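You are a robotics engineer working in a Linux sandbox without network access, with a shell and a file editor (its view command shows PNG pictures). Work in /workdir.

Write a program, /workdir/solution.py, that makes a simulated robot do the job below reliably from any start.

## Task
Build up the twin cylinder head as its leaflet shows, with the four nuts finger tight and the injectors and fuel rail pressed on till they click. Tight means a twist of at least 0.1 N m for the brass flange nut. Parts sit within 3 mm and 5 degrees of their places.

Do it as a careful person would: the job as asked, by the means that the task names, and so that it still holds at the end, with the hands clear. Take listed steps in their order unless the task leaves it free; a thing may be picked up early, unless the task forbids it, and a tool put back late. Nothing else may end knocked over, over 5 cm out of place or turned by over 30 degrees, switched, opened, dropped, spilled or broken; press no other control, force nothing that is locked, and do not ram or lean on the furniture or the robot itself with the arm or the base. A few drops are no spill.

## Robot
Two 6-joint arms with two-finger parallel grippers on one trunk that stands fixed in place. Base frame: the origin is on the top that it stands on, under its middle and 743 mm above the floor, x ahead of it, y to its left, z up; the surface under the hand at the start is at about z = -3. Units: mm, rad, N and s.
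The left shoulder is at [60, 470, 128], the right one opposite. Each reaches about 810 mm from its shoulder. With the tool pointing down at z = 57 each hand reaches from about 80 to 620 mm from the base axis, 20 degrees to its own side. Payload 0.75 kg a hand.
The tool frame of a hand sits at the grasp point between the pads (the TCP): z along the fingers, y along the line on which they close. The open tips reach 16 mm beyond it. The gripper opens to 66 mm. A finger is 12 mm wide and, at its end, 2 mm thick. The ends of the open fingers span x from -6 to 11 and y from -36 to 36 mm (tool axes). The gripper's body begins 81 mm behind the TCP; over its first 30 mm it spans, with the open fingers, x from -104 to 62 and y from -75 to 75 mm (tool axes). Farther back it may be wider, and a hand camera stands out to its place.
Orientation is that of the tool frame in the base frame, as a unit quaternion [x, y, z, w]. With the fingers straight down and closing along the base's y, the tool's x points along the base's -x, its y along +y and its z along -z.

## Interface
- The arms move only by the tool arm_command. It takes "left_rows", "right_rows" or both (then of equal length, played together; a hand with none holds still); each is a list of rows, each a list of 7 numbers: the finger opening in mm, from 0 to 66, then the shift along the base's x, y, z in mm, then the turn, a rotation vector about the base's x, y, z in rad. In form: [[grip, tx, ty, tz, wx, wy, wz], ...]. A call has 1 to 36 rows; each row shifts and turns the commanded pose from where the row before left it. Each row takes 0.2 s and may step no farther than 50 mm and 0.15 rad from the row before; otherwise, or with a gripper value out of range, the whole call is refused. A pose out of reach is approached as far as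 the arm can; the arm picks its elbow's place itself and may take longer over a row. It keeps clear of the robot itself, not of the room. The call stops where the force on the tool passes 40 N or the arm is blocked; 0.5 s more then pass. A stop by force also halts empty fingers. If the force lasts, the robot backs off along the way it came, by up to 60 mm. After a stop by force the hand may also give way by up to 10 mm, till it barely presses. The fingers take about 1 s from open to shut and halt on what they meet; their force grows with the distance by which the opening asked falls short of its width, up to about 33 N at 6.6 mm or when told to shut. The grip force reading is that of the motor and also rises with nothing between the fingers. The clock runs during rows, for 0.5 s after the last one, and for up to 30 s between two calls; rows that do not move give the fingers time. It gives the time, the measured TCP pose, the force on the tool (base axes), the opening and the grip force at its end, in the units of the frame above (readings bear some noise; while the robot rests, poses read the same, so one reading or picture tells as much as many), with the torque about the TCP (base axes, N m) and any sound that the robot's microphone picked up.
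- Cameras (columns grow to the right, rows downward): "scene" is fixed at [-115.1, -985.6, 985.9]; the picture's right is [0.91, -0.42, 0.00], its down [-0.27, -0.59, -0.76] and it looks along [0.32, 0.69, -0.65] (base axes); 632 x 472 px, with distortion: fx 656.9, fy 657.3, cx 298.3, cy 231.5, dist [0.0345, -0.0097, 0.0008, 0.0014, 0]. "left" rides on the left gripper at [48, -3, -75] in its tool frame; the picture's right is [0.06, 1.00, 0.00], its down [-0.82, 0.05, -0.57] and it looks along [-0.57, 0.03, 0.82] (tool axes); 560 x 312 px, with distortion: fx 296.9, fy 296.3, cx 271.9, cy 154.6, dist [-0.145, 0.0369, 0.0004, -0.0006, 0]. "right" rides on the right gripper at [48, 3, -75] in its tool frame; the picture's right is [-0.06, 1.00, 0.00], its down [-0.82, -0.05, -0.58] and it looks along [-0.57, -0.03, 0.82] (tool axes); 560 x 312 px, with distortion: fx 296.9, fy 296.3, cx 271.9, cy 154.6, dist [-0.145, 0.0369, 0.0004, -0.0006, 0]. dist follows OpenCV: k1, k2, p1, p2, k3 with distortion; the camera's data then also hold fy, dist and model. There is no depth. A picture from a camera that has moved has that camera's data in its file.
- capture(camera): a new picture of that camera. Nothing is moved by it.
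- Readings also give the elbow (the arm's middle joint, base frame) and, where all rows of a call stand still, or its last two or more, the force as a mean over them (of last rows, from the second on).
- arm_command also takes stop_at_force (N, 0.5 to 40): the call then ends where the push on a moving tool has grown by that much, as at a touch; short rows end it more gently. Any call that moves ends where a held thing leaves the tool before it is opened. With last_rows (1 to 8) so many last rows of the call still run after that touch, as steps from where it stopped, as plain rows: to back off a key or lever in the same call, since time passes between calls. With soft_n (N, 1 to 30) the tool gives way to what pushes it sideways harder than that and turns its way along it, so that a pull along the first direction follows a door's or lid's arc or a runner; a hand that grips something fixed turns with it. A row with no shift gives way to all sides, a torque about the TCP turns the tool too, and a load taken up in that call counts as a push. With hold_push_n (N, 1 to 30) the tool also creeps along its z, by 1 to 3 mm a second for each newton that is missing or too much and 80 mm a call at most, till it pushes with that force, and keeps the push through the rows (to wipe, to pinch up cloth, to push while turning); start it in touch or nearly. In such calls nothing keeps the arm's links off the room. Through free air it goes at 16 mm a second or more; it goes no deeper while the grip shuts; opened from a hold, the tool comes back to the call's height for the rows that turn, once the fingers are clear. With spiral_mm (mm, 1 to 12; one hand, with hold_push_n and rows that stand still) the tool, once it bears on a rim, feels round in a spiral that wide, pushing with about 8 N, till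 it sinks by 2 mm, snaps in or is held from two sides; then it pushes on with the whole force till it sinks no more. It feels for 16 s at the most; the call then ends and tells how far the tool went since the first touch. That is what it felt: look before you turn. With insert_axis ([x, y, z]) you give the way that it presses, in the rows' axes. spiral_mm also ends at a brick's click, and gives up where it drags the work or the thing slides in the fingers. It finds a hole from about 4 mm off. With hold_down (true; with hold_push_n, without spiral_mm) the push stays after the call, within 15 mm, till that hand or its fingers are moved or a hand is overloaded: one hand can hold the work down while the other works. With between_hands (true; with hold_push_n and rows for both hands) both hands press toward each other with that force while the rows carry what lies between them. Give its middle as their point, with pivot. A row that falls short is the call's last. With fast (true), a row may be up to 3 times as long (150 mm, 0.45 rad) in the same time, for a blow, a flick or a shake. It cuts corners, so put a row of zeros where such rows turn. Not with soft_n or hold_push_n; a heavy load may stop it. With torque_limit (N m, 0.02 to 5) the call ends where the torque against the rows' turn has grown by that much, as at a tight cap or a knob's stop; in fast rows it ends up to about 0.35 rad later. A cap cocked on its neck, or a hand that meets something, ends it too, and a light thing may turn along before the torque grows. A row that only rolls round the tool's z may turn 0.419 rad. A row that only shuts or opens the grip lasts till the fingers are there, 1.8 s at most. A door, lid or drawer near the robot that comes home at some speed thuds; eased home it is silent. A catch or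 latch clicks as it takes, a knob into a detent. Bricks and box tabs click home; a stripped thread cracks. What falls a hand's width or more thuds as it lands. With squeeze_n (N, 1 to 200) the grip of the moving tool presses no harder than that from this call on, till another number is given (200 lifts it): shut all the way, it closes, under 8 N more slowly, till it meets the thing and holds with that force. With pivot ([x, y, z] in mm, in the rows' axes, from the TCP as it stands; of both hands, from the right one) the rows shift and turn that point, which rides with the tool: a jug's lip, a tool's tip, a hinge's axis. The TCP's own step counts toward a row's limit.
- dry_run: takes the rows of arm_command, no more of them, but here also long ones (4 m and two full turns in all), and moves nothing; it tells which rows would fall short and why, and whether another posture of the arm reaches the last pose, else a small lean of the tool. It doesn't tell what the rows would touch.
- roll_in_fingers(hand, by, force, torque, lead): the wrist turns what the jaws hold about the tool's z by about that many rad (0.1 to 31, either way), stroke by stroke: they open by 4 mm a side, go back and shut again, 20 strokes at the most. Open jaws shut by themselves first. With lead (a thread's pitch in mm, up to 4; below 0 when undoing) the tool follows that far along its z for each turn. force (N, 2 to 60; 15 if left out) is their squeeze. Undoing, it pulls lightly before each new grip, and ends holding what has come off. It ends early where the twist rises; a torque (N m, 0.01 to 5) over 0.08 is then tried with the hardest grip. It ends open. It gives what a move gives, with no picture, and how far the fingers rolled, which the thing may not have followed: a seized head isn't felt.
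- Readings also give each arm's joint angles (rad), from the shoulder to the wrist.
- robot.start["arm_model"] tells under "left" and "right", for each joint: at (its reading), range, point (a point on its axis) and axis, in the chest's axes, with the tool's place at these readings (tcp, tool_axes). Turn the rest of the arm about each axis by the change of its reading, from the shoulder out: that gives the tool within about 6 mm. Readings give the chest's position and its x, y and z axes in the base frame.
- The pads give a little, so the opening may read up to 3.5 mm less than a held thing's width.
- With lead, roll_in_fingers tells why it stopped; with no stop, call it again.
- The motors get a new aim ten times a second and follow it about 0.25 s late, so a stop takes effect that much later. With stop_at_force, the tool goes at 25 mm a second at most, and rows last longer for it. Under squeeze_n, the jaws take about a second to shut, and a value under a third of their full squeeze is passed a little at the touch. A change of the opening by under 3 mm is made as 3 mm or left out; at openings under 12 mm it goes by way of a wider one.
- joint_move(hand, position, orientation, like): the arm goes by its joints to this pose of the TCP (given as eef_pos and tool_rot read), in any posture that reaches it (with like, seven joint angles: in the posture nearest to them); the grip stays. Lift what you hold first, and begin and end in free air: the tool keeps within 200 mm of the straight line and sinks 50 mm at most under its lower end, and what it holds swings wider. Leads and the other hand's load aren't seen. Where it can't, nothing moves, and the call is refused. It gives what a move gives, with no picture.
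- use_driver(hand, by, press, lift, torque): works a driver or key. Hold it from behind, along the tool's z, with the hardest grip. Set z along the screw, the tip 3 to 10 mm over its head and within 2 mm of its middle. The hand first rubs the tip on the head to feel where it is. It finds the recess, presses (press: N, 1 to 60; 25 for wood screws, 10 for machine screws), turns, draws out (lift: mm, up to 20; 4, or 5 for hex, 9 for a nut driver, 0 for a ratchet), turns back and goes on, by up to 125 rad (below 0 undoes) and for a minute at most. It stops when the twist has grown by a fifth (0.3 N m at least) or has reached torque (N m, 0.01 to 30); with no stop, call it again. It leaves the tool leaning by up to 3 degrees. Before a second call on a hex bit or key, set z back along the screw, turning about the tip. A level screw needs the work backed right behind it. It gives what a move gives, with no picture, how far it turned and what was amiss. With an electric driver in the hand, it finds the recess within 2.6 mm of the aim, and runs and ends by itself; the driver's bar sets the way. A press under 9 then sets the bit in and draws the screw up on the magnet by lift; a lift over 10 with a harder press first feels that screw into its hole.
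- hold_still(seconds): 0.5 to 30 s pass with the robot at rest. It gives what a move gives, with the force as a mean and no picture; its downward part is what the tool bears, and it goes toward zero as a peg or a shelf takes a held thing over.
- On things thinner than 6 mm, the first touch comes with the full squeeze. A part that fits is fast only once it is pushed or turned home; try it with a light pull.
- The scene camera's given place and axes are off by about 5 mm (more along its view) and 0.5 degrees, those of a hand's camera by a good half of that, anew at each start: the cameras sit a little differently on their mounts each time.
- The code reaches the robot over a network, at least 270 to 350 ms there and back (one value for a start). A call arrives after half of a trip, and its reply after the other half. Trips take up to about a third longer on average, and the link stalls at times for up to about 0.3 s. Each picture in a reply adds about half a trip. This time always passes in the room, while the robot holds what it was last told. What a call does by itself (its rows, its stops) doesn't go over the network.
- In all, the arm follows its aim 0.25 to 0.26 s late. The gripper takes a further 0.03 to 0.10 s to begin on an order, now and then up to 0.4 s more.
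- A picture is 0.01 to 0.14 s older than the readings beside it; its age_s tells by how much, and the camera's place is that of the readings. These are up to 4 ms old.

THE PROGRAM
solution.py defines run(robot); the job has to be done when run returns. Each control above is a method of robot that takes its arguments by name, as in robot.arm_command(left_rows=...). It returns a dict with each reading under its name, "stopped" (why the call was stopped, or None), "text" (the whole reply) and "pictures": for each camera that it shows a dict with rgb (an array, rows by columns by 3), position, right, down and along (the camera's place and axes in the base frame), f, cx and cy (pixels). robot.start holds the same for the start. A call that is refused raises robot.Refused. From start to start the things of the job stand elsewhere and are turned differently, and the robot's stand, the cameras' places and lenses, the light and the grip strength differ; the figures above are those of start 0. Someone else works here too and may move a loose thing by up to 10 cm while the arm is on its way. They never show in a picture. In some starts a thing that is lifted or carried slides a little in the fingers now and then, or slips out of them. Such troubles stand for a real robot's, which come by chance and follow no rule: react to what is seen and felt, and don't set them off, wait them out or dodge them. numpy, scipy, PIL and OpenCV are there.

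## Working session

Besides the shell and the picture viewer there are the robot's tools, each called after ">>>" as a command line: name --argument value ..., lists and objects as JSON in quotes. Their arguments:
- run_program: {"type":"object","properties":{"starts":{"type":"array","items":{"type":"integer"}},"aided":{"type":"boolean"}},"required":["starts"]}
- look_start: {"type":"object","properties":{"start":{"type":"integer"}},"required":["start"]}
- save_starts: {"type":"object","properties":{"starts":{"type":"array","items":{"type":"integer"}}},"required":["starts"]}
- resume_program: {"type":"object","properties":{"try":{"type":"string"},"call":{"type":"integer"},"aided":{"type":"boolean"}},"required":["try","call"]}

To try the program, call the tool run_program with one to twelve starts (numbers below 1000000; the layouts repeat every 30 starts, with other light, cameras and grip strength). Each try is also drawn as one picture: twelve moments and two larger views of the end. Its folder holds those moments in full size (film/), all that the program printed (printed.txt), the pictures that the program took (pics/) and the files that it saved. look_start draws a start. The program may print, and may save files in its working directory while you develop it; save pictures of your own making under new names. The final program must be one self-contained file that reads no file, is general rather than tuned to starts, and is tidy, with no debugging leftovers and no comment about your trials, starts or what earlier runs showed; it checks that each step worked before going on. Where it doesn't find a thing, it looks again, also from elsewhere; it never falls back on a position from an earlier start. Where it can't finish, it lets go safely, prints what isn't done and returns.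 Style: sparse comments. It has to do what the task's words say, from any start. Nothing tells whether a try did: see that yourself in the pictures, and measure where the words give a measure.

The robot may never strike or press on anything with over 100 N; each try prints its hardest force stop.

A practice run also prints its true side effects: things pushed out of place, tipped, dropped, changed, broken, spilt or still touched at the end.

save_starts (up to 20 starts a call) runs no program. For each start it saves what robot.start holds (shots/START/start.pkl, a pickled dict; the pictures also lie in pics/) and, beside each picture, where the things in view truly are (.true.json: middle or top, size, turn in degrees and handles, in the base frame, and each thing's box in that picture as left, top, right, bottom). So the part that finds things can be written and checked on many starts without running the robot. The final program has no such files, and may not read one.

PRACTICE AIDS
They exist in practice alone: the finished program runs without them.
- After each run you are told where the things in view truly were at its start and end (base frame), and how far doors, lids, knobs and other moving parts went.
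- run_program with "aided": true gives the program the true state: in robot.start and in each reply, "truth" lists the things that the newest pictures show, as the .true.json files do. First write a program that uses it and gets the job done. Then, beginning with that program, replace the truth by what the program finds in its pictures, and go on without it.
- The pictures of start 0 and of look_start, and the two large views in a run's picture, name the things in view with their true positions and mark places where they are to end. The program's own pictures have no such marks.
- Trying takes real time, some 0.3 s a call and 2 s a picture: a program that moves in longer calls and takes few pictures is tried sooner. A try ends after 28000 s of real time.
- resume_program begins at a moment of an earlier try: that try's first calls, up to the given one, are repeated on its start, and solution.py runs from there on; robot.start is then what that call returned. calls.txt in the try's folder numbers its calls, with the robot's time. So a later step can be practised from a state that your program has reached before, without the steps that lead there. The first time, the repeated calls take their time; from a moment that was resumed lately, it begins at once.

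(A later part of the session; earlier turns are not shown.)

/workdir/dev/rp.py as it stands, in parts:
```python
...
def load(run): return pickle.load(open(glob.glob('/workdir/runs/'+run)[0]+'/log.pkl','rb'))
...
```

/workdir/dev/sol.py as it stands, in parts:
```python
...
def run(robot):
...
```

>>> run_program --starts '[2042,2043,2044,2045,2046,2047,2048,2049]'

```text
start 2042: the program ran to its end; ended at 1732 s after 897 calls; force stops 0; side effects: none; picture: runs/055_start2042/film.png
truly, at the start (base frame, mm): shimmed tappet middle [506.0, 406.0, 4.0], turned -123.0 degrees; shimmed tappet middle [182.0, 192.0, 4.0], turned 123.0 degrees; shimmed tappet middle [530.0, 166.0, 4.0], turned -166.0 degrees; shimmed tappet middle [288.0, 217.0, 4.0], turned -100.0 degrees; camshaft middle [437.0, 183.0, 16.0], turned -92.0 degrees; cam bearing cap middle [481.0, -103.0, 0.0], turned 100.0 degrees; cam bearing cap middle [417.0, -26.0, 0.0], turned 157.0 degrees; brass flange nut middle [132.0, -7.0, -3.0], turned 8.0 degrees; brass flange nut middle [171.0, -3.0, -3.0], turned 156.0 degrees; brass flange nut middle [138.0, -169.0, -3.0], turned -90.0 degrees; brass flange nut middle [208.0, -137.0, -3.0], turned -141.0 degrees; port injector middle [281.0, -130.0, 0.0], turned 165.0 degrees; port injector middle [576.0, -252.0, 0.0], turned 152.0 degrees; fuel rail middle [174.0, -285.0, 1.0], turned -9.0 degrees; cylinder head leaflet middle [653.0, 16.0, 124.0], turned -95.0 degrees; long lead boot middle [312.0, 527.0, 1.0], turned -5.0 degrees
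truly, at the end (base frame, mm): shimmed tappet middle [333.0, 24.0, 68.0], turned 89.0 degrees; shimmed tappet middle [337.0, 65.0, 68.0], turned -149.0 degrees; shimmed tappet middle [340.0, 102.0, 68.0], turned -61.0 degrees; shimmed tappet middle [330.0, -13.0, 68.0], turned -85.0 degrees; camshaft middle [337.0, 63.0, 97.0], turned -95.0 degrees; cam bearing cap middle [344.0, 136.0, 106.0], turned -95.0 degrees; cam bearing cap middle [326.0, -48.0, 106.0], turned 85.0 degrees; brass flange nut middle [321.0, 139.0, 122.0], turned -159.0 degrees; brass flange nut middle [366.0, 135.0, 122.0], turned -46.0 degrees; brass flange nut middle [349.0, -50.0, 122.0], turned 180.0 degrees; brass flange nut middle [304.0, -46.0, 122.0], turned 13.0 degrees; port injector middle [261.0, 91.0, 52.0], turned -98.0 degrees; port injector middle [254.0, 12.0, 52.0], turned -95.0 degrees; fuel rail middle [262.0, 51.0, 87.0], turned 85.0 degrees; long lead boot middle [312.0, 527.0, 1.0], turned -5.0 degrees; long lead boot middle [355.0, 532.0, 1.0], turned -5.0 degrees
The cylinder head is built up.

start 2043: the program ran to its end; ended at 1660 s after 854 calls; force stops 0; side effects: none; picture: runs/055_start2043/film.png
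truly, at the start (base frame, mm): shimmed tappet middle [155.0, 217.0, 8.0], turned -27.0 degrees; shimmed tappet middle [237.0, 336.0, 8.0], turned -36.0 degrees; shimmed tappet middle [506.0, -50.0, 8.0], turned 16.0 degrees; shimmed tappet middle [382.0, 336.0, 8.0], turned -28.0 degrees; camshaft middle [410.0, 153.0, 18.0], turned 173.0 degrees; cam bearing cap middle [367.0, -362.0, 4.0], turned -159.0 degrees; cam bearing cap middle [157.0, -44.0, 4.0], turned 40.0 degrees; brass flange nut middle [212.0, 157.0, 1.0], turned 159.0 degrees; brass flange nut middle [490.0, -147.0, 1.0], turned -112.0 degrees; brass flange nut middle [509.0, -345.0, 1.0], turned -42.0 degrees; brass flange nut middle [358.0, -250.0, 1.0], turned 177.0 degrees; port injector middle [521.0, 51.0, 4.0], turned -148.0 degrees; port injector middle [442.0, -379.0, 4.0], turned 9.0 degrees; fuel rail middle [190.0, -248.0, 5.0], turned 58.0 degrees; cylinder head leaflet middle [667.0, -44.0, 119.0], turned -94.0 degrees
truly, at the end (base frame, mm): shimmed tappet middle [354.0, -36.0, 76.0], turned 24.0 degrees; shimmed tappet middle [358.0, 48.0, 76.0], turned -87.0 degrees; shimmed tappet middle [352.0, -76.0, 76.0], turned -119.0 degrees; shimmed tappet middle [356.0, 8.0, 76.0], turned 26.0 degrees; camshaft middle [356.0, 6.0, 107.0], turned -92.0 degrees; cam bearing cap middle [352.0, -113.0, 118.0], turned -92.0 degrees; cam bearing cap middle [359.0, 85.0, 118.0], turned 87.0 degrees; brass flange nut middle [335.0, 86.0, 135.0], turned -73.0 degrees; brass flange nut middle [375.0, -114.0, 135.0], turned 22.0 degrees; brass flange nut middle [327.0, -112.0, 135.0], turned -83.0 degrees; brass flange nut middle [383.0, 84.0, 135.0], turned 44.0 degrees; port injector middle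 [270.0, -53.0, 60.0], turned -94.0 degrees; port injector middle [273.0, 31.0, 60.0], turned -90.0 degrees; fuel rail middle [276.0, -11.0, 97.0], turned 87.0 degrees; long lead boot middle [308.0, 467.0, 4.0], turned -2.0 degrees; long lead boot middle [350.0, 474.0, 4.0], turned -2.0 degrees
The cylinder head is built up.

start 2044: the program ran to its end; ended at 1590 s after 833 calls; force stops 0; side effects: none; picture: runs/055_start2044/film.png
truly, at the start (base frame, mm): shimmed tappet middle [559.0, 231.0, 12.0], turned 135.0 degrees; shimmed tappet middle [129.0, 301.0, 12.0], turned 25.0 degrees; shimmed tappet middle [402.0, 343.0, 12.0], turned -84.0 degrees; shimmed tappet middle [267.0, 335.0, 12.0], turned 159.0 degrees; camshaft middle [279.0, 155.0, 22.0], turned 179.0 degrees; cam bearing cap middle [425.0, -12.0, 8.0], turned -139.0 degrees; cam bearing cap middle [227.0, -280.0, 8.0], turned -48.0 degrees; brass flange nut middle [181.0, -104.0, 5.0], turned -20.0 degrees; brass flange nut middle [570.0, -308.0, 5.0], turned 90.0 degrees; brass flange nut middle [135.0, -209.0, 5.0], turned 113.0 degrees; brass flange nut middle [436.0, 57.0, 5.0], turned -60.0 degrees; port injector middle [501.0, 144.0, 8.0], turned 157.0 degrees; port injector middle [345.0, -210.0, 8.0], turned 21.0 degrees; fuel rail middle [157.0, -159.0, 9.0], turned -4.0 degrees; cylinder head leaflet middle [634.0, -49.0, 138.0], turned -96.0 degrees
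truly, at the end (base frame, mm): shimmed tappet middle [318.0, 7.0, 78.0], turned 133.0 degrees; shimmed tappet middle [309.0, -74.0, 78.0], turned 159.0 degrees; shimmed tappet middle [313.0, -36.0, 78.0], turned -8.0 degrees; camshaft middle [318.0, 5.0, 109.0], turned -96.0 degrees; cam bearing cap middle [306.0, -110.0, 119.0], turned -96.0 degrees; cam bearing cap middle [326.0, 81.0, 119.0], turned -96.0 degrees; brass flange nut middle [282.0, -108.0, 135.0], turned 156.0 degrees; brass flange nut middle [329.0, -112.0, 135.0], turned 83.0 degrees; brass flange nut middle [349.0, 79.0, 135.0], turned -84.0 degrees; brass flange nut middle [303.0, 84.0, 135.0], turned -138.0 degrees; port injector middle [231.0, -47.0, 62.0], turned -97.0 degrees; port injector middle [240.0, 35.0, 62.0], turned -97.0 degrees; fuel rail middle [240.0, -6.0, 99.0], turned 84.0 degrees; long lead boot middle [343.0, 472.0, 9.0], turned -6.0 degrees; long lead boot middle [300.0, 469.0, 9.0], turned -6.0 degrees
The cylinder head is built up.

start 2045: the program ran to its end; ended at 1779 s after 846 calls; force stops 0; side effects: none; picture: runs/055_start2045/film.png
truly, at the start (base frame, mm): shimmed tappet middle [340.0, 358.0, 11.0], turned -15.0 degrees; shimmed tappet middle [597.0, 391.0, 11.0], turned 122.0 degrees; shimmed tappet middle [141.0, 110.0, 11.0], turned 55.0 degrees; shimmed tappet middle [657.0, 244.0, 11.0], turned 87.0 degrees; camshaft middle [491.0, 173.0, 21.0], turned 83.0 degrees; cam bearing cap middle [495.0, -21.0, 7.0], turned -62.0 degrees; cam bearing cap middle [383.0, -175.0, 7.0], turned 88.0 degrees; brass flange nut middle [112.0, -18.0, 4.0], turned -117.0 degrees; brass flange nut middle [241.0, -301.0, 4.0], turned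 -112.0 degrees; brass flange nut middle [430.0, -298.0, 4.0], turned 105.0 degrees; brass flange nut middle [520.0, -237.0, 4.0], turned -49.0 degrees; port injector middle [475.0, -127.0, 7.0], turned 69.0 degrees; port injector middle [318.0, -143.0, 7.0], turned -4.0 degrees; fuel rail middle [106.0, -201.0, 8.0], turned 75.0 degrees; cylinder head leaflet middle [656.0, -22.0, 127.0], turned -90.0 degrees
truly, at the end (base frame, mm): shimmed tappet middle [335.0, -25.0, 80.0], turned 176.0 degrees; shimmed tappet middle [336.0, 61.0, 80.0], turned -47.0 degrees; shimmed tappet middle [335.0, 16.0, 80.0], turned -152.0 degrees; shimmed tappet middle [336.0, 102.0, 80.0], turned -157.0 degrees; camshaft middle [336.0, 61.0, 112.0], turned -91.0 degrees; cam bearing cap middle [335.0, -62.0, 123.0], turned -91.0 degrees; cam bearing cap middle [337.0, 139.0, 123.0], turned 90.0 degrees; brass flange nut middle [312.0, 139.0, 140.0], turned 18.0 degrees; brass flange nut middle [361.0, 139.0, 140.0], turned -113.0 degrees; brass flange nut middle [310.0, -62.0, 140.0], turned 5.0 degrees; brass flange nut middle [359.0, -63.0, 140.0], turned 54.0 degrees; port injector middle [250.0, -4.0, 63.0], turned -89.0 degrees; port injector middle [251.0, 82.0, 63.0], turned -92.0 degrees; fuel rail middle [255.0, 39.0, 102.0], turned 90.0 degrees; long lead boot middle [316.0, 525.0, 7.0], turned -1.0 degrees; long lead boot middle [274.0, 518.0, 7.0], turned -1.0 degrees
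The cylinder head is built up.

start 2046: the program ran to its end; ended at 1800 s after 906 calls; force stops 0; side effects: none; picture: runs/055_start2046/film.png
truly, at the start (base frame, mm): shimmed tappet middle [462.0, 229.0, 5.0], turned -92.0 degrees; shimmed tappet middle [637.0, 233.0, 5.0], turned 144.0 degrees; shimmed tappet middle [404.0, 287.0, 5.0], turned 127.0 degrees; cam bearing cap middle [138.0, -358.0, 2.0], turned -140.0 degrees; cam bearing cap middle [232.0, -279.0, 2.0], turned -8.0 degrees; brass flange nut middle [130.0, -177.0, -1.0], turned 12.0 degrees; brass flange nut middle [319.0, -294.0, -1.0], turned 66.0 degrees; brass flange nut middle [327.0, -466.0, -1.0], turned 95.0 degrees; brass flange nut middle [369.0, -212.0, -1.0], turned -120.0 degrees; port injector middle [458.0, -89.0, 2.0], turned -132.0 degrees; port injector middle [487.0, -182.0, 2.0], turned -99.0 degrees; fuel rail middle [484.0, -438.0, 3.0], turned -167.0 degrees; cylinder head leaflet middle [664.0, -163.0, 122.0], turned -98.0 degrees; long lead boot middle [335.0, 424.0, 2.0], turned -6.0 degrees; long lead boot middle [378.0, 427.0, 2.0], turned -6.0 degrees; long lead boot middle [294.0, 436.0, 2.0], turned -6.0 degrees
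truly, at the end (base frame, mm): shimmed tappet middle [352.0, -39.0, 71.0], turned 110.0 degrees; shimmed tappet middle [347.0, -81.0, 71.0], turned -163.0 degrees; shimmed tappet middle [356.0, 0.0, 71.0], turned -179.0 degrees; shimmed tappet middle [343.0, -120.0, 71.0], turned 29.0 degrees; camshaft middle [352.0, -40.0, 102.0], turned -96.0 degrees; cam bearing cap middle [339.0, -155.0, 112.0], turned 83.0 degrees; cam bearing cap middle [360.0, 35.0, 112.0], turned -95.0 degrees; brass flange nut middle [337.0, 38.0, 128.0], turned 95.0 degrees; brass flange nut middle [383.0, 33.0, 128.0], turned 90.0 degrees; brass flange nut middle [316.0, -153.0, 128.0], turned 82.0 degrees; brass flange nut middle [363.0, -158.0, 128.0], turned -52.0 degrees; port injector middle [274.0, -11.0, 55.0], turned -97.0 degrees; port injector middle [265.0, -92.0, 55.0], turned -98.0 degrees; fuel rail middle [274.0, -52.0, 92.0], turned 84.0 degrees; long lead boot middle [335.0, 424.0, 2.0], turned -6.0 degrees; long lead boot middle [294.0, 436.0, 2.0], turned -6.0 degrees
The cylinder head is built up.

start 2047: the program ran to its end; ended at 1539 s after 779 calls; force stops 0; side effects: none; picture: runs/055_start2047/film.png
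truly, at the start (base frame, mm): shimmed tappet middle [160.0, 180.0, 6.0], turned -149.0 degrees; shimmed tappet middle [594.0, 338.0, 6.0], turned -62.0 degrees; shimmed tappet middle [519.0, 43.0, 6.0], turned 35.0 degrees; shimmed tappet middle [143.0, 296.0, 6.0], turned -88.0 degrees; camshaft middle [480.0, 295.0, 17.0], turned 83.0 degrees; cam bearing cap middle [487.0, -76.0, 2.0], turned 36.0 degrees; cam bearing cap middle [521.0, -163.0, 2.0], turned 8.0 degrees; brass flange nut middle [205.0, 50.0, -1.0], turned 75.0 degrees; brass flange nut middle [147.0, -18.0, -1.0], turned 34.0 degrees; brass flange nut middle [518.0, 129.0, -1.0], turned 165.0 degrees; brass flange nut middle [268.0, -259.0, -1.0], turned 100.0 degrees; port injector middle [132.0, -148.0, 2.0], turned -85.0 degrees; port injector middle [558.0, -257.0, 2.0], turned -50.0 degrees; fuel rail middle [210.0, -63.0, 4.0], turned -96.0 degrees; cylinder head leaflet middle [661.0, 73.0, 127.0], turned -88.0 degrees
truly, at the end (base frame, mm): shimmed tappet middle [347.0, -4.0, 76.0], turned -44.0 degrees; shimmed tappet middle [343.0, 82.0, 76.0], turned -147.0 degrees; shimmed tappet middle [341.0, 123.0, 76.0], turned 114.0 degrees; shimmed tappet middle [345.0, 37.0, 76.0], turned 33.0 degrees; camshaft middle [343.0, 79.0, 108.0], turned -88.0 degrees; cam bearing cap middle [340.0, 160.0, 118.0], turned 92.0 degrees; cam bearing cap middle [349.0, -41.0, 118.0], turned -88.0 degrees; brass flange nut middle [364.0, 161.0, 135.0], turned 149.0 degrees; brass flange nut middle [315.0, 159.0, 135.0], turned 34.0 degrees; brass flange nut middle [373.0, -40.0, 135.0], turned -7.0 degrees; brass flange nut middle [324.0, -43.0, 135.0], turned 142.0 degrees; port injector middle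 [257.0, 99.0, 59.0], turned -88.0 degrees; port injector middle [261.0, 13.0, 59.0], turned -85.0 degrees; fuel rail middle [264.0, 56.0, 98.0], turned 92.0 degrees; long lead boot middle [298.0, 545.0, 2.0], turned 2.0 degrees; long lead boot middle [256.0, 535.0, 2.0], turned 2.0 degrees
The cylinder head is built up.

start 2048: the program ran to its end; ended at 1692 s after 891 calls; force stops 0; side effects: none; picture: runs/055_start2048/film.png
truly, at the start (base frame, mm): shimmed tappet middle [470.0, -91.0, 5.0], turned -121.0 degrees; shimmed tappet middle [373.0, 268.0, 5.0], turned -86.0 degrees; shimmed tappet middle [144.0, 204.0, 5.0], turned -49.0 degrees; shimmed tappet middle [301.0, 259.0, 5.0], turned -80.0 degrees; camshaft middle [368.0, 90.0, 30.0], turned -176.0 degrees; cam bearing cap middle [360.0, -385.0, 1.0], turned -152.0 degrees; cam bearing cap middle [294.0, -459.0, 1.0], turned 9.0 degrees; brass flange nut middle [176.0, -60.0, -1.0], turned -148.0 degrees; brass flange nut middle [510.0, -171.0, -1.0], turned 147.0 degrees; brass flange nut middle [470.0, -281.0, -1.0], turned -172.0 degrees; brass flange nut middle [417.0, -320.0, -1.0], turned -81.0 degrees; port injector middle [264.0, -311.0, 1.0], turned -121.0 degrees; port injector middle [595.0, -329.0, 1.0], turned 85.0 degrees; fuel rail middle [473.0, -484.0, 3.0], turned 162.0 degrees; cylinder head leaflet middle [643.0, -65.0, 130.0], turned -86.0 degrees; long lead boot middle [245.0, 337.0, 2.0], turned 4.0 degrees
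truly, at the end (base frame, mm): shimmed tappet middle [348.0, -193.0, 67.0], turned 141.0 degrees; shimmed tappet middle [340.0, -81.0, 67.0], turned 106.0 degrees; shimmed tappet middle [345.0, -157.0, 67.0], turned 141.0 degrees; shimmed tappet middle [342.0, -117.0, 67.0], turned -67.0 degrees; camshaft middle [342.0, -117.0, 95.0], turned -86.0 degrees; cam bearing cap middle [349.0, -226.0, 105.0], turned -85.0 degrees; cam bearing cap middle [337.0, -47.0, 105.0], turned 94.0 degrees; brass flange nut middle [359.0, -46.0, 120.0], turned -130.0 degrees; brass flange nut middle [372.0, -225.0, 120.0], turned 93.0 degrees; brass flange nut middle [315.0, -49.0, 120.0], turned -2.0 degrees; brass flange nut middle [328.0, -228.0, 120.0], turned 48.0 degrees; port injector middle [265.0, -104.0, 52.0], turned -87.0 degrees; port injector middle [271.0, -180.0, 52.0], turned -87.0 degrees; fuel rail middle [272.0, -142.0, 86.0], turned 94.0 degrees; long lead boot middle [245.0, 337.0, 2.0], turned 4.0 degrees; long lead boot middle [203.0, 342.0, 2.0], turned 4.0 degrees
The cylinder head is built up.

start 2049: the program ran to its end; ended at 1813 s after 930 calls; force stops 0; side effects: none; picture: runs/055_start2049/film.png
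truly, at the start (base frame, mm): shimmed tappet middle [189.0, -60.0, 12.0], turned -46.0 degrees; shimmed tappet middle [509.0, 60.0, 12.0], turned -19.0 degrees; shimmed tappet middle [182.0, 23.0, 12.0], turned -47.0 degrees; shimmed tappet middle [420.0, 209.0, 12.0], turned -6.0 degrees; camshaft middle [382.0, 114.0, 37.0], turned -173.0 degrees; cam bearing cap middle [487.0, -542.0, 8.0], turned 139.0 degrees; cam bearing cap middle [492.0, -289.0, 8.0], turned -21.0 degrees; brass flange nut middle [525.0, -443.0, 5.0], turned 59.0 degrees; brass flange nut middle [565.0, -281.0, 5.0], turned -84.0 degrees; brass flange nut middle [468.0, -400.0, 5.0], turned 126.0 degrees; brass flange nut middle [331.0, -283.0, 5.0], turned -177.0 degrees; port injector middle [519.0, -161.0, 8.0], turned 30.0 degrees; port injector middle [359.0, -432.0, 8.0], turned -97.0 degrees; fuel rail middle [241.0, -286.0, 9.0], turned -33.0 degrees; firing order chart middle [583.0, 635.0, 136.0], turned -83.0 degrees
truly, at the end (base frame, mm): shimmed tappet middle [370.0, -135.0, 74.0], turned -58.0 degrees; shimmed tappet middle [362.0, -58.0, 74.0], turned -116.0 degrees; shimmed tappet middle [375.0, -171.0, 74.0], turned -37.0 degrees; shimmed tappet middle [366.0, -94.0, 74.0], turned -4.0 degrees; camshaft middle [366.0, -94.0, 103.0], turned -83.0 degrees; cam bearing cap middle [358.0, -24.0, 113.0], turned 97.0 degrees; cam bearing cap middle [379.0, -205.0, 113.0], turned -83.0 degrees; brass flange nut middle [336.0, -27.0, 128.0], turned -149.0 degrees; brass flange nut middle [356.0, -207.0, 128.0], turned -45.0 degrees; brass flange nut middle [380.0, -22.0, 128.0], turned 75.0 degrees; brass flange nut middle [401.0, -202.0, 128.0], turned 120.0 degrees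; port injector middle [296.0, -162.0, 59.0], turned -83.0 degrees; port injector middle [288.0, -85.0, 59.0], turned -84.0 degrees; fuel rail middle [296.0, -123.0, 94.0], turned 96.0 degrees; long lead boot middle [289.0, 367.0, 9.0], turned 7.0 degrees; firing order chart middle [583.0, 635.0, 136.0], turned -83.0 degrees
The cylinder head is built up.
```

```bash
cd /workdir && cat > v/crop.py <<'E'
import json,glob,numpy as np,cv2,os
def best(run,p,n,frac):
    fs=sorted(glob.glob(f'runs/{run}/pics/*.png'),key=lambda f:int(os.path.basename(f).split('_')[0]))
    out=[]
    for f in fs[int(len(fs)*frac):]:
        j=json.load(open(f[:-4]+'.json'))
        if 'scene' in f: continue
        d=np.array(p)-j['position']; z=d@j['along']
        if z<40: continue
        x,y=d@j['right']/z,d@j['down']/z; r=x*x+y*y; k=1-0.145*r+0.0369*r*r
        u,v=j['cx']+j['f']*x*k,j['cy']+j['f']*y*k
        if 50<u<510 and 40<v<230: out.append((z,f,u,v))
    out.sort(); out=out[::max(1,len(out)//n)][:n]; T=[]
    for z,f,u,v in out:
        im=cv2.imread(f); h=int(45*297/z); c=cv2.getRectSubPix(im,(2*h,2*h),(u,v)); c=cv2.resize(c,(220,220),interpolation=cv2.INTER_CUBIC)
        cv2.circle(c,(110,110),3,(0,0,255),1); cv2.putText(c,run[-4:]+' '+os.path.basename(f)[:-4],(2,14),0,.45,(0,255,255)); T.append(c)
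    while len(T)<n: T.append(np.zeros((220,220,3),np.uint8))
    return np.hstack(T)
cv2.imwrite('v/chk55.png',np.vstack([best('054_start2039',[375,-164,76],5,.5),best('054_start2040',[370,-102,81],5,.5),best('055_start2044',[322,45,88],5,.5),best('054_start2040',[293,-86,62],5,.96)]))
E
python3 v/crop.py
```

```text
(no output)
```

View /workdir/v/chk55.png

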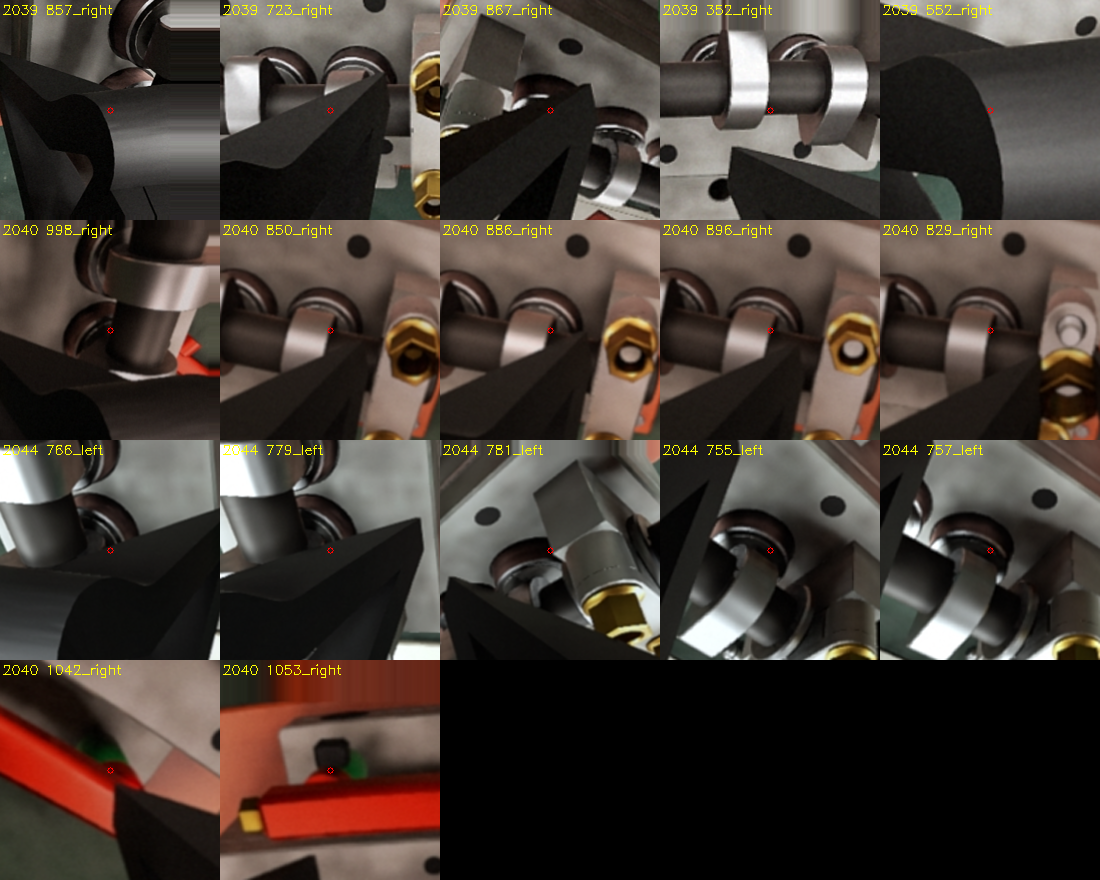

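```bash
cd /workdir && grep -n "def recover" -A48 src/h_job.py; grep -n "def install" -A40 src/h_job.py; awk '{print $4}' runs/05[45]_*/calls.txt | sort | uniq -c; for d in runs/05[45]_*; do echo -n "${d: -4}:$(ls $d/pics | grep -c 'scene.png') "; done; grep -n "Slip" solution.py
```

```text
541:    def recover(self, part, move, seat, slipped):
542-        """Put back what is still in hand, get clear, and see whether what fell has gone into its seat."""
543-        arm = self.arm
544-        arm.relax()
545-        if self.held is None:
546-            return self.let_go(part.kind.play)
547-        if not slipped:
548-            arm.glide(shift(z=25) @ arm.pose, 8, free=False)
549-            self.travel(arm.kin.lifted(move.source @ inv(self.held)), part=part)
550-            return self.put_down(part, move.source)
551-        part.pose = arm.pose @ self.held
552-        self.let_go(part.kind.play)
553-        if norm(part.pose[:2, 3] - seat[:2, 3]) < 15:
554-            self.hover(self.fingertips_on(part.kind, seat), 45)
555-            part.seat = seat
556-            if not isinstance(part.kind, Nut):
557-                self.inspect(part, seat)
558-        elif norm(part.pose[:3, 3] - move.source[:3, 3]) < 50:
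559-            part.pose = move.source
560-        else:
561-            self.parts.remove(part)
562-
563-    def install(self, kind, seat):
564-        """Fill one seat, starting over after a setback."""
565-        near, troubles, self.failures = seat[:3, 3], ["it kept moving"], []
566-        for _ in range(40):
567-            part, move = next((part for part in self.parts if np.array_equal(part.seat, seat)), None), None
568-            try:
569-                if not part:
570-                    if self.missing(kind):
571-                        self.seek(kind, near)
572-                    part, move = self.choose(kind, seat)
573-                    self.carry(part, move, seat)
574-                if part.seat is not None:
575-                    return self.fasten(part)
576-            except Setback as setback:
577-                near, slipped = self.arm.pose[:3, 3], isinstance(setback, Slip)
578-                troubles.append(setback)
579-                if move and not slipped:
580-                    self.failures.append(move)
581-                for _ in range(3 if part else 0):
582-                    try:
583-                        self.recover(part, move, seat, slipped)
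584-                    except Setback as further:
585-                        slipped = isinstance(further, Slip)
586-                    if self.held is None:
587-                        break
588-                if len(troubles) > 12 or self.held is not None:
589-                    break
563:    def install(self, kind, seat):
564-        """Fill one seat, starting over after a setback."""
565-        near, troubles, self.failures = seat[:3, 3], ["it kept moving"], []
566-        for _ in range(40):
567-            part, move = next((part for part in self.parts if np.array_equal(part.seat, seat)), None), None
568-            try:
569-                if not part:
570-                    if self.missing(kind):
571-                        self.seek(kind, near)
572-                    part, move = self.choose(kind, seat)
573-                    self.carry(part, move, seat)
574-                if part.seat is not None:
575-                    return self.fasten(part)
576-            except Setback as setback:
577-                near, slipped = self.arm.pose[:3, 3], isinstance(setback, Slip)
578-                troubles.append(setback)
579-                if move and not slipped:
580-                    self.failures.append(move)
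581-                for _ in range(3 if part else 0):
582-                    try:
583-                        self.recover(part, move, seat, slipped)
584-                    except Setback as further:
585-                        slipped = isinstance(further, Slip)
586-                    if self.held is None:
587-                        break
588-                if len(troubles) > 12 or self.held is not None:
589-                    break
590-        raise Setback(f"{kind.name}: {troubles[-1]}")
591-
592-    def build(self):
593-        self.explore()
594-        for kind in self.kinds:
595-            # The seats farthest from where the parts lie come first, so that no hand reaches over a fitted one.
596-            side = sum(part.middle[1] for part in self.parts if part.kind is kind)
597-            for seat in sorted(kind.seats, key=lambda seat: side * seat[1, 3]):
598-                self.install(kind, self.head.pose @ seat)
599-
600-    def retire(self):
601-        """Set down whatever is still in hand, and get out of the way."""
602-        arm, height = self.arm, np.inf
603-        if self.held is not None:
  11057 arm_command
   3185 capture
2034:1 2035:1 2036:1 2037:1 2038:1 2039:1 2040:1 2041:1 2042:1 2043:1 2044:1 2045:1 2046:1 2047:1 2048:1 2049:1 608:class Slip(Setback):
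672:                    raise Slip("it slipped out of the fingers")
1885:            raise Slip("it slipped out of the fingers")
2164:            except Slip:
2262:                near, slipped = self.arm.pose[:3, 3], isinstance(setback, Slip)
2270:                        slipped = isinstance(further, Slip)
```

```bash
cd /workdir && cat > v/crop2.py <<'E'
import json,glob,numpy as np,cv2,os
def best(run,p,n,a,b):
    fs=sorted(glob.glob(f'runs/{run}/pics/*.png'),key=lambda f:int(os.path.basename(f).split('_')[0]))
    out=[]
    for f in fs:
        if 'scene' in f or not a<int(os.path.basename(f).split('_')[0])<b: continue
        j=json.load(open(f[:-4]+'.json'))
        d=np.array(p)-j['position']; z=d@j['along']
        if not 40<z<220: continue
        x,y=d@j['right']/z,d@j['down']/z; r=x*x+y*y; k=1-0.145*r+0.0369*r*r
        u,v=j['cx']+j['f']*x*k,j['cy']+j['f']*y*k
        if 50<u<510 and 30<v<230: out.append((z,f,u,v))
    out=[out[i] for i in sorted(set(np.linspace(0,len(out)-1,n).round().astype(int)))]; T=[]
    for z,f,u,v in out:
        im=cv2.imread(f); h=int(35*297/z); c=cv2.getRectSubPix(im,(2*h,2*h),(u,v)); c=cv2.resize(c,(140,140),interpolation=cv2.INTER_CUBIC)
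        cv2.circle(c,(70,70),3,(0,0,255),1); cv2.putText(c,run[-4:]+' '+os.path.basename(f)[:-4],(2,14),0,.42,(0,255,255)); T.append(c)
    while len(T)<n: T.append(np.zeros((140,140,3),np.uint8))
    return np.hstack(T)
cv2.imwrite('v/chk55b.png',np.vstack([best('054_start2039',[375,-164,76],9,0,330),best('054_start2040',[370,-102,81],9,0,400),best('055_start2044',[322,45,88],9,0,330)]))
E
python3 v/crop2.py
```

```text
(no output)
```

View /workdir/v/chk55b.png

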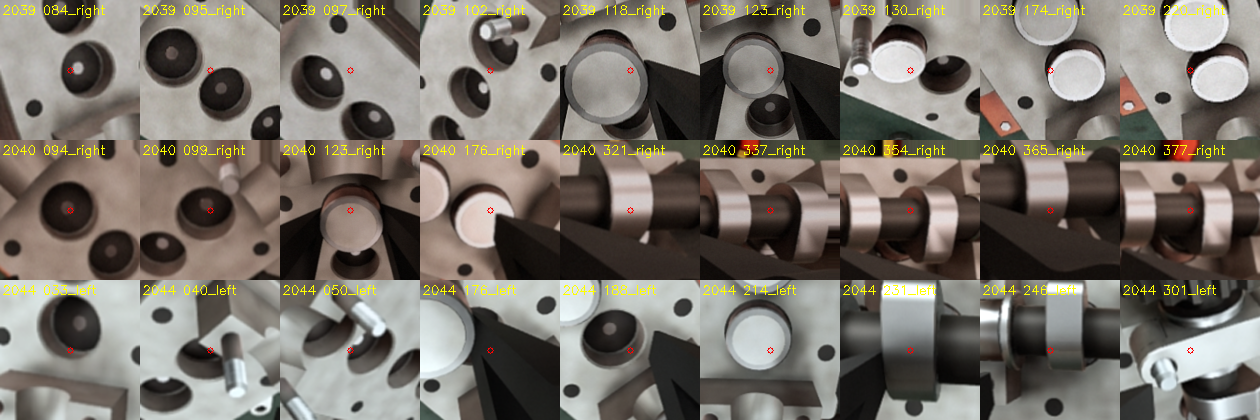

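```bash
cd /workdir && md5sum solution.py runs/05[45]_*/solution.py | awk '{print $1}' | sort | uniq -c; grep -c "truth\|pickle\|open(" solution.py; grep -n "^import\|^from\|print(" solution.py; python3 -m py_compile solution.py && echo ok; cat runs/05[45]_*/printed.txt | sort | uniq -c; grep -n -i "#.*\(start [0-9]\|trial\|earlier run\)" solution.py | head
```

```text
     17 75db7b6c5ee6dcb31924d4ae33625a5d
0
2:import collections
3:import contextlib
4:import copy
5:import functools
6:import itertools
8:import cv2
9:import numpy as np
10:from scipy.spatial import ConvexHull
11:from scipy.spatial.transform import Rotation
1300:def footprint(points, half):
1419:            body = footprint(apply(turn(2, yaw) @ rest, faces[:, :3]), half)
1421:            patch = cv2.blur(footprint(apply(turn(2, yaw), top), half), (3, 3))
2305:        print("The cylinder head is built up.")
2307:        print(f"Stopped ({trouble}). Not fitted: {', '.join(job.undone()) or 'all parts'}.")
ok
     16 The cylinder head is built up.
```

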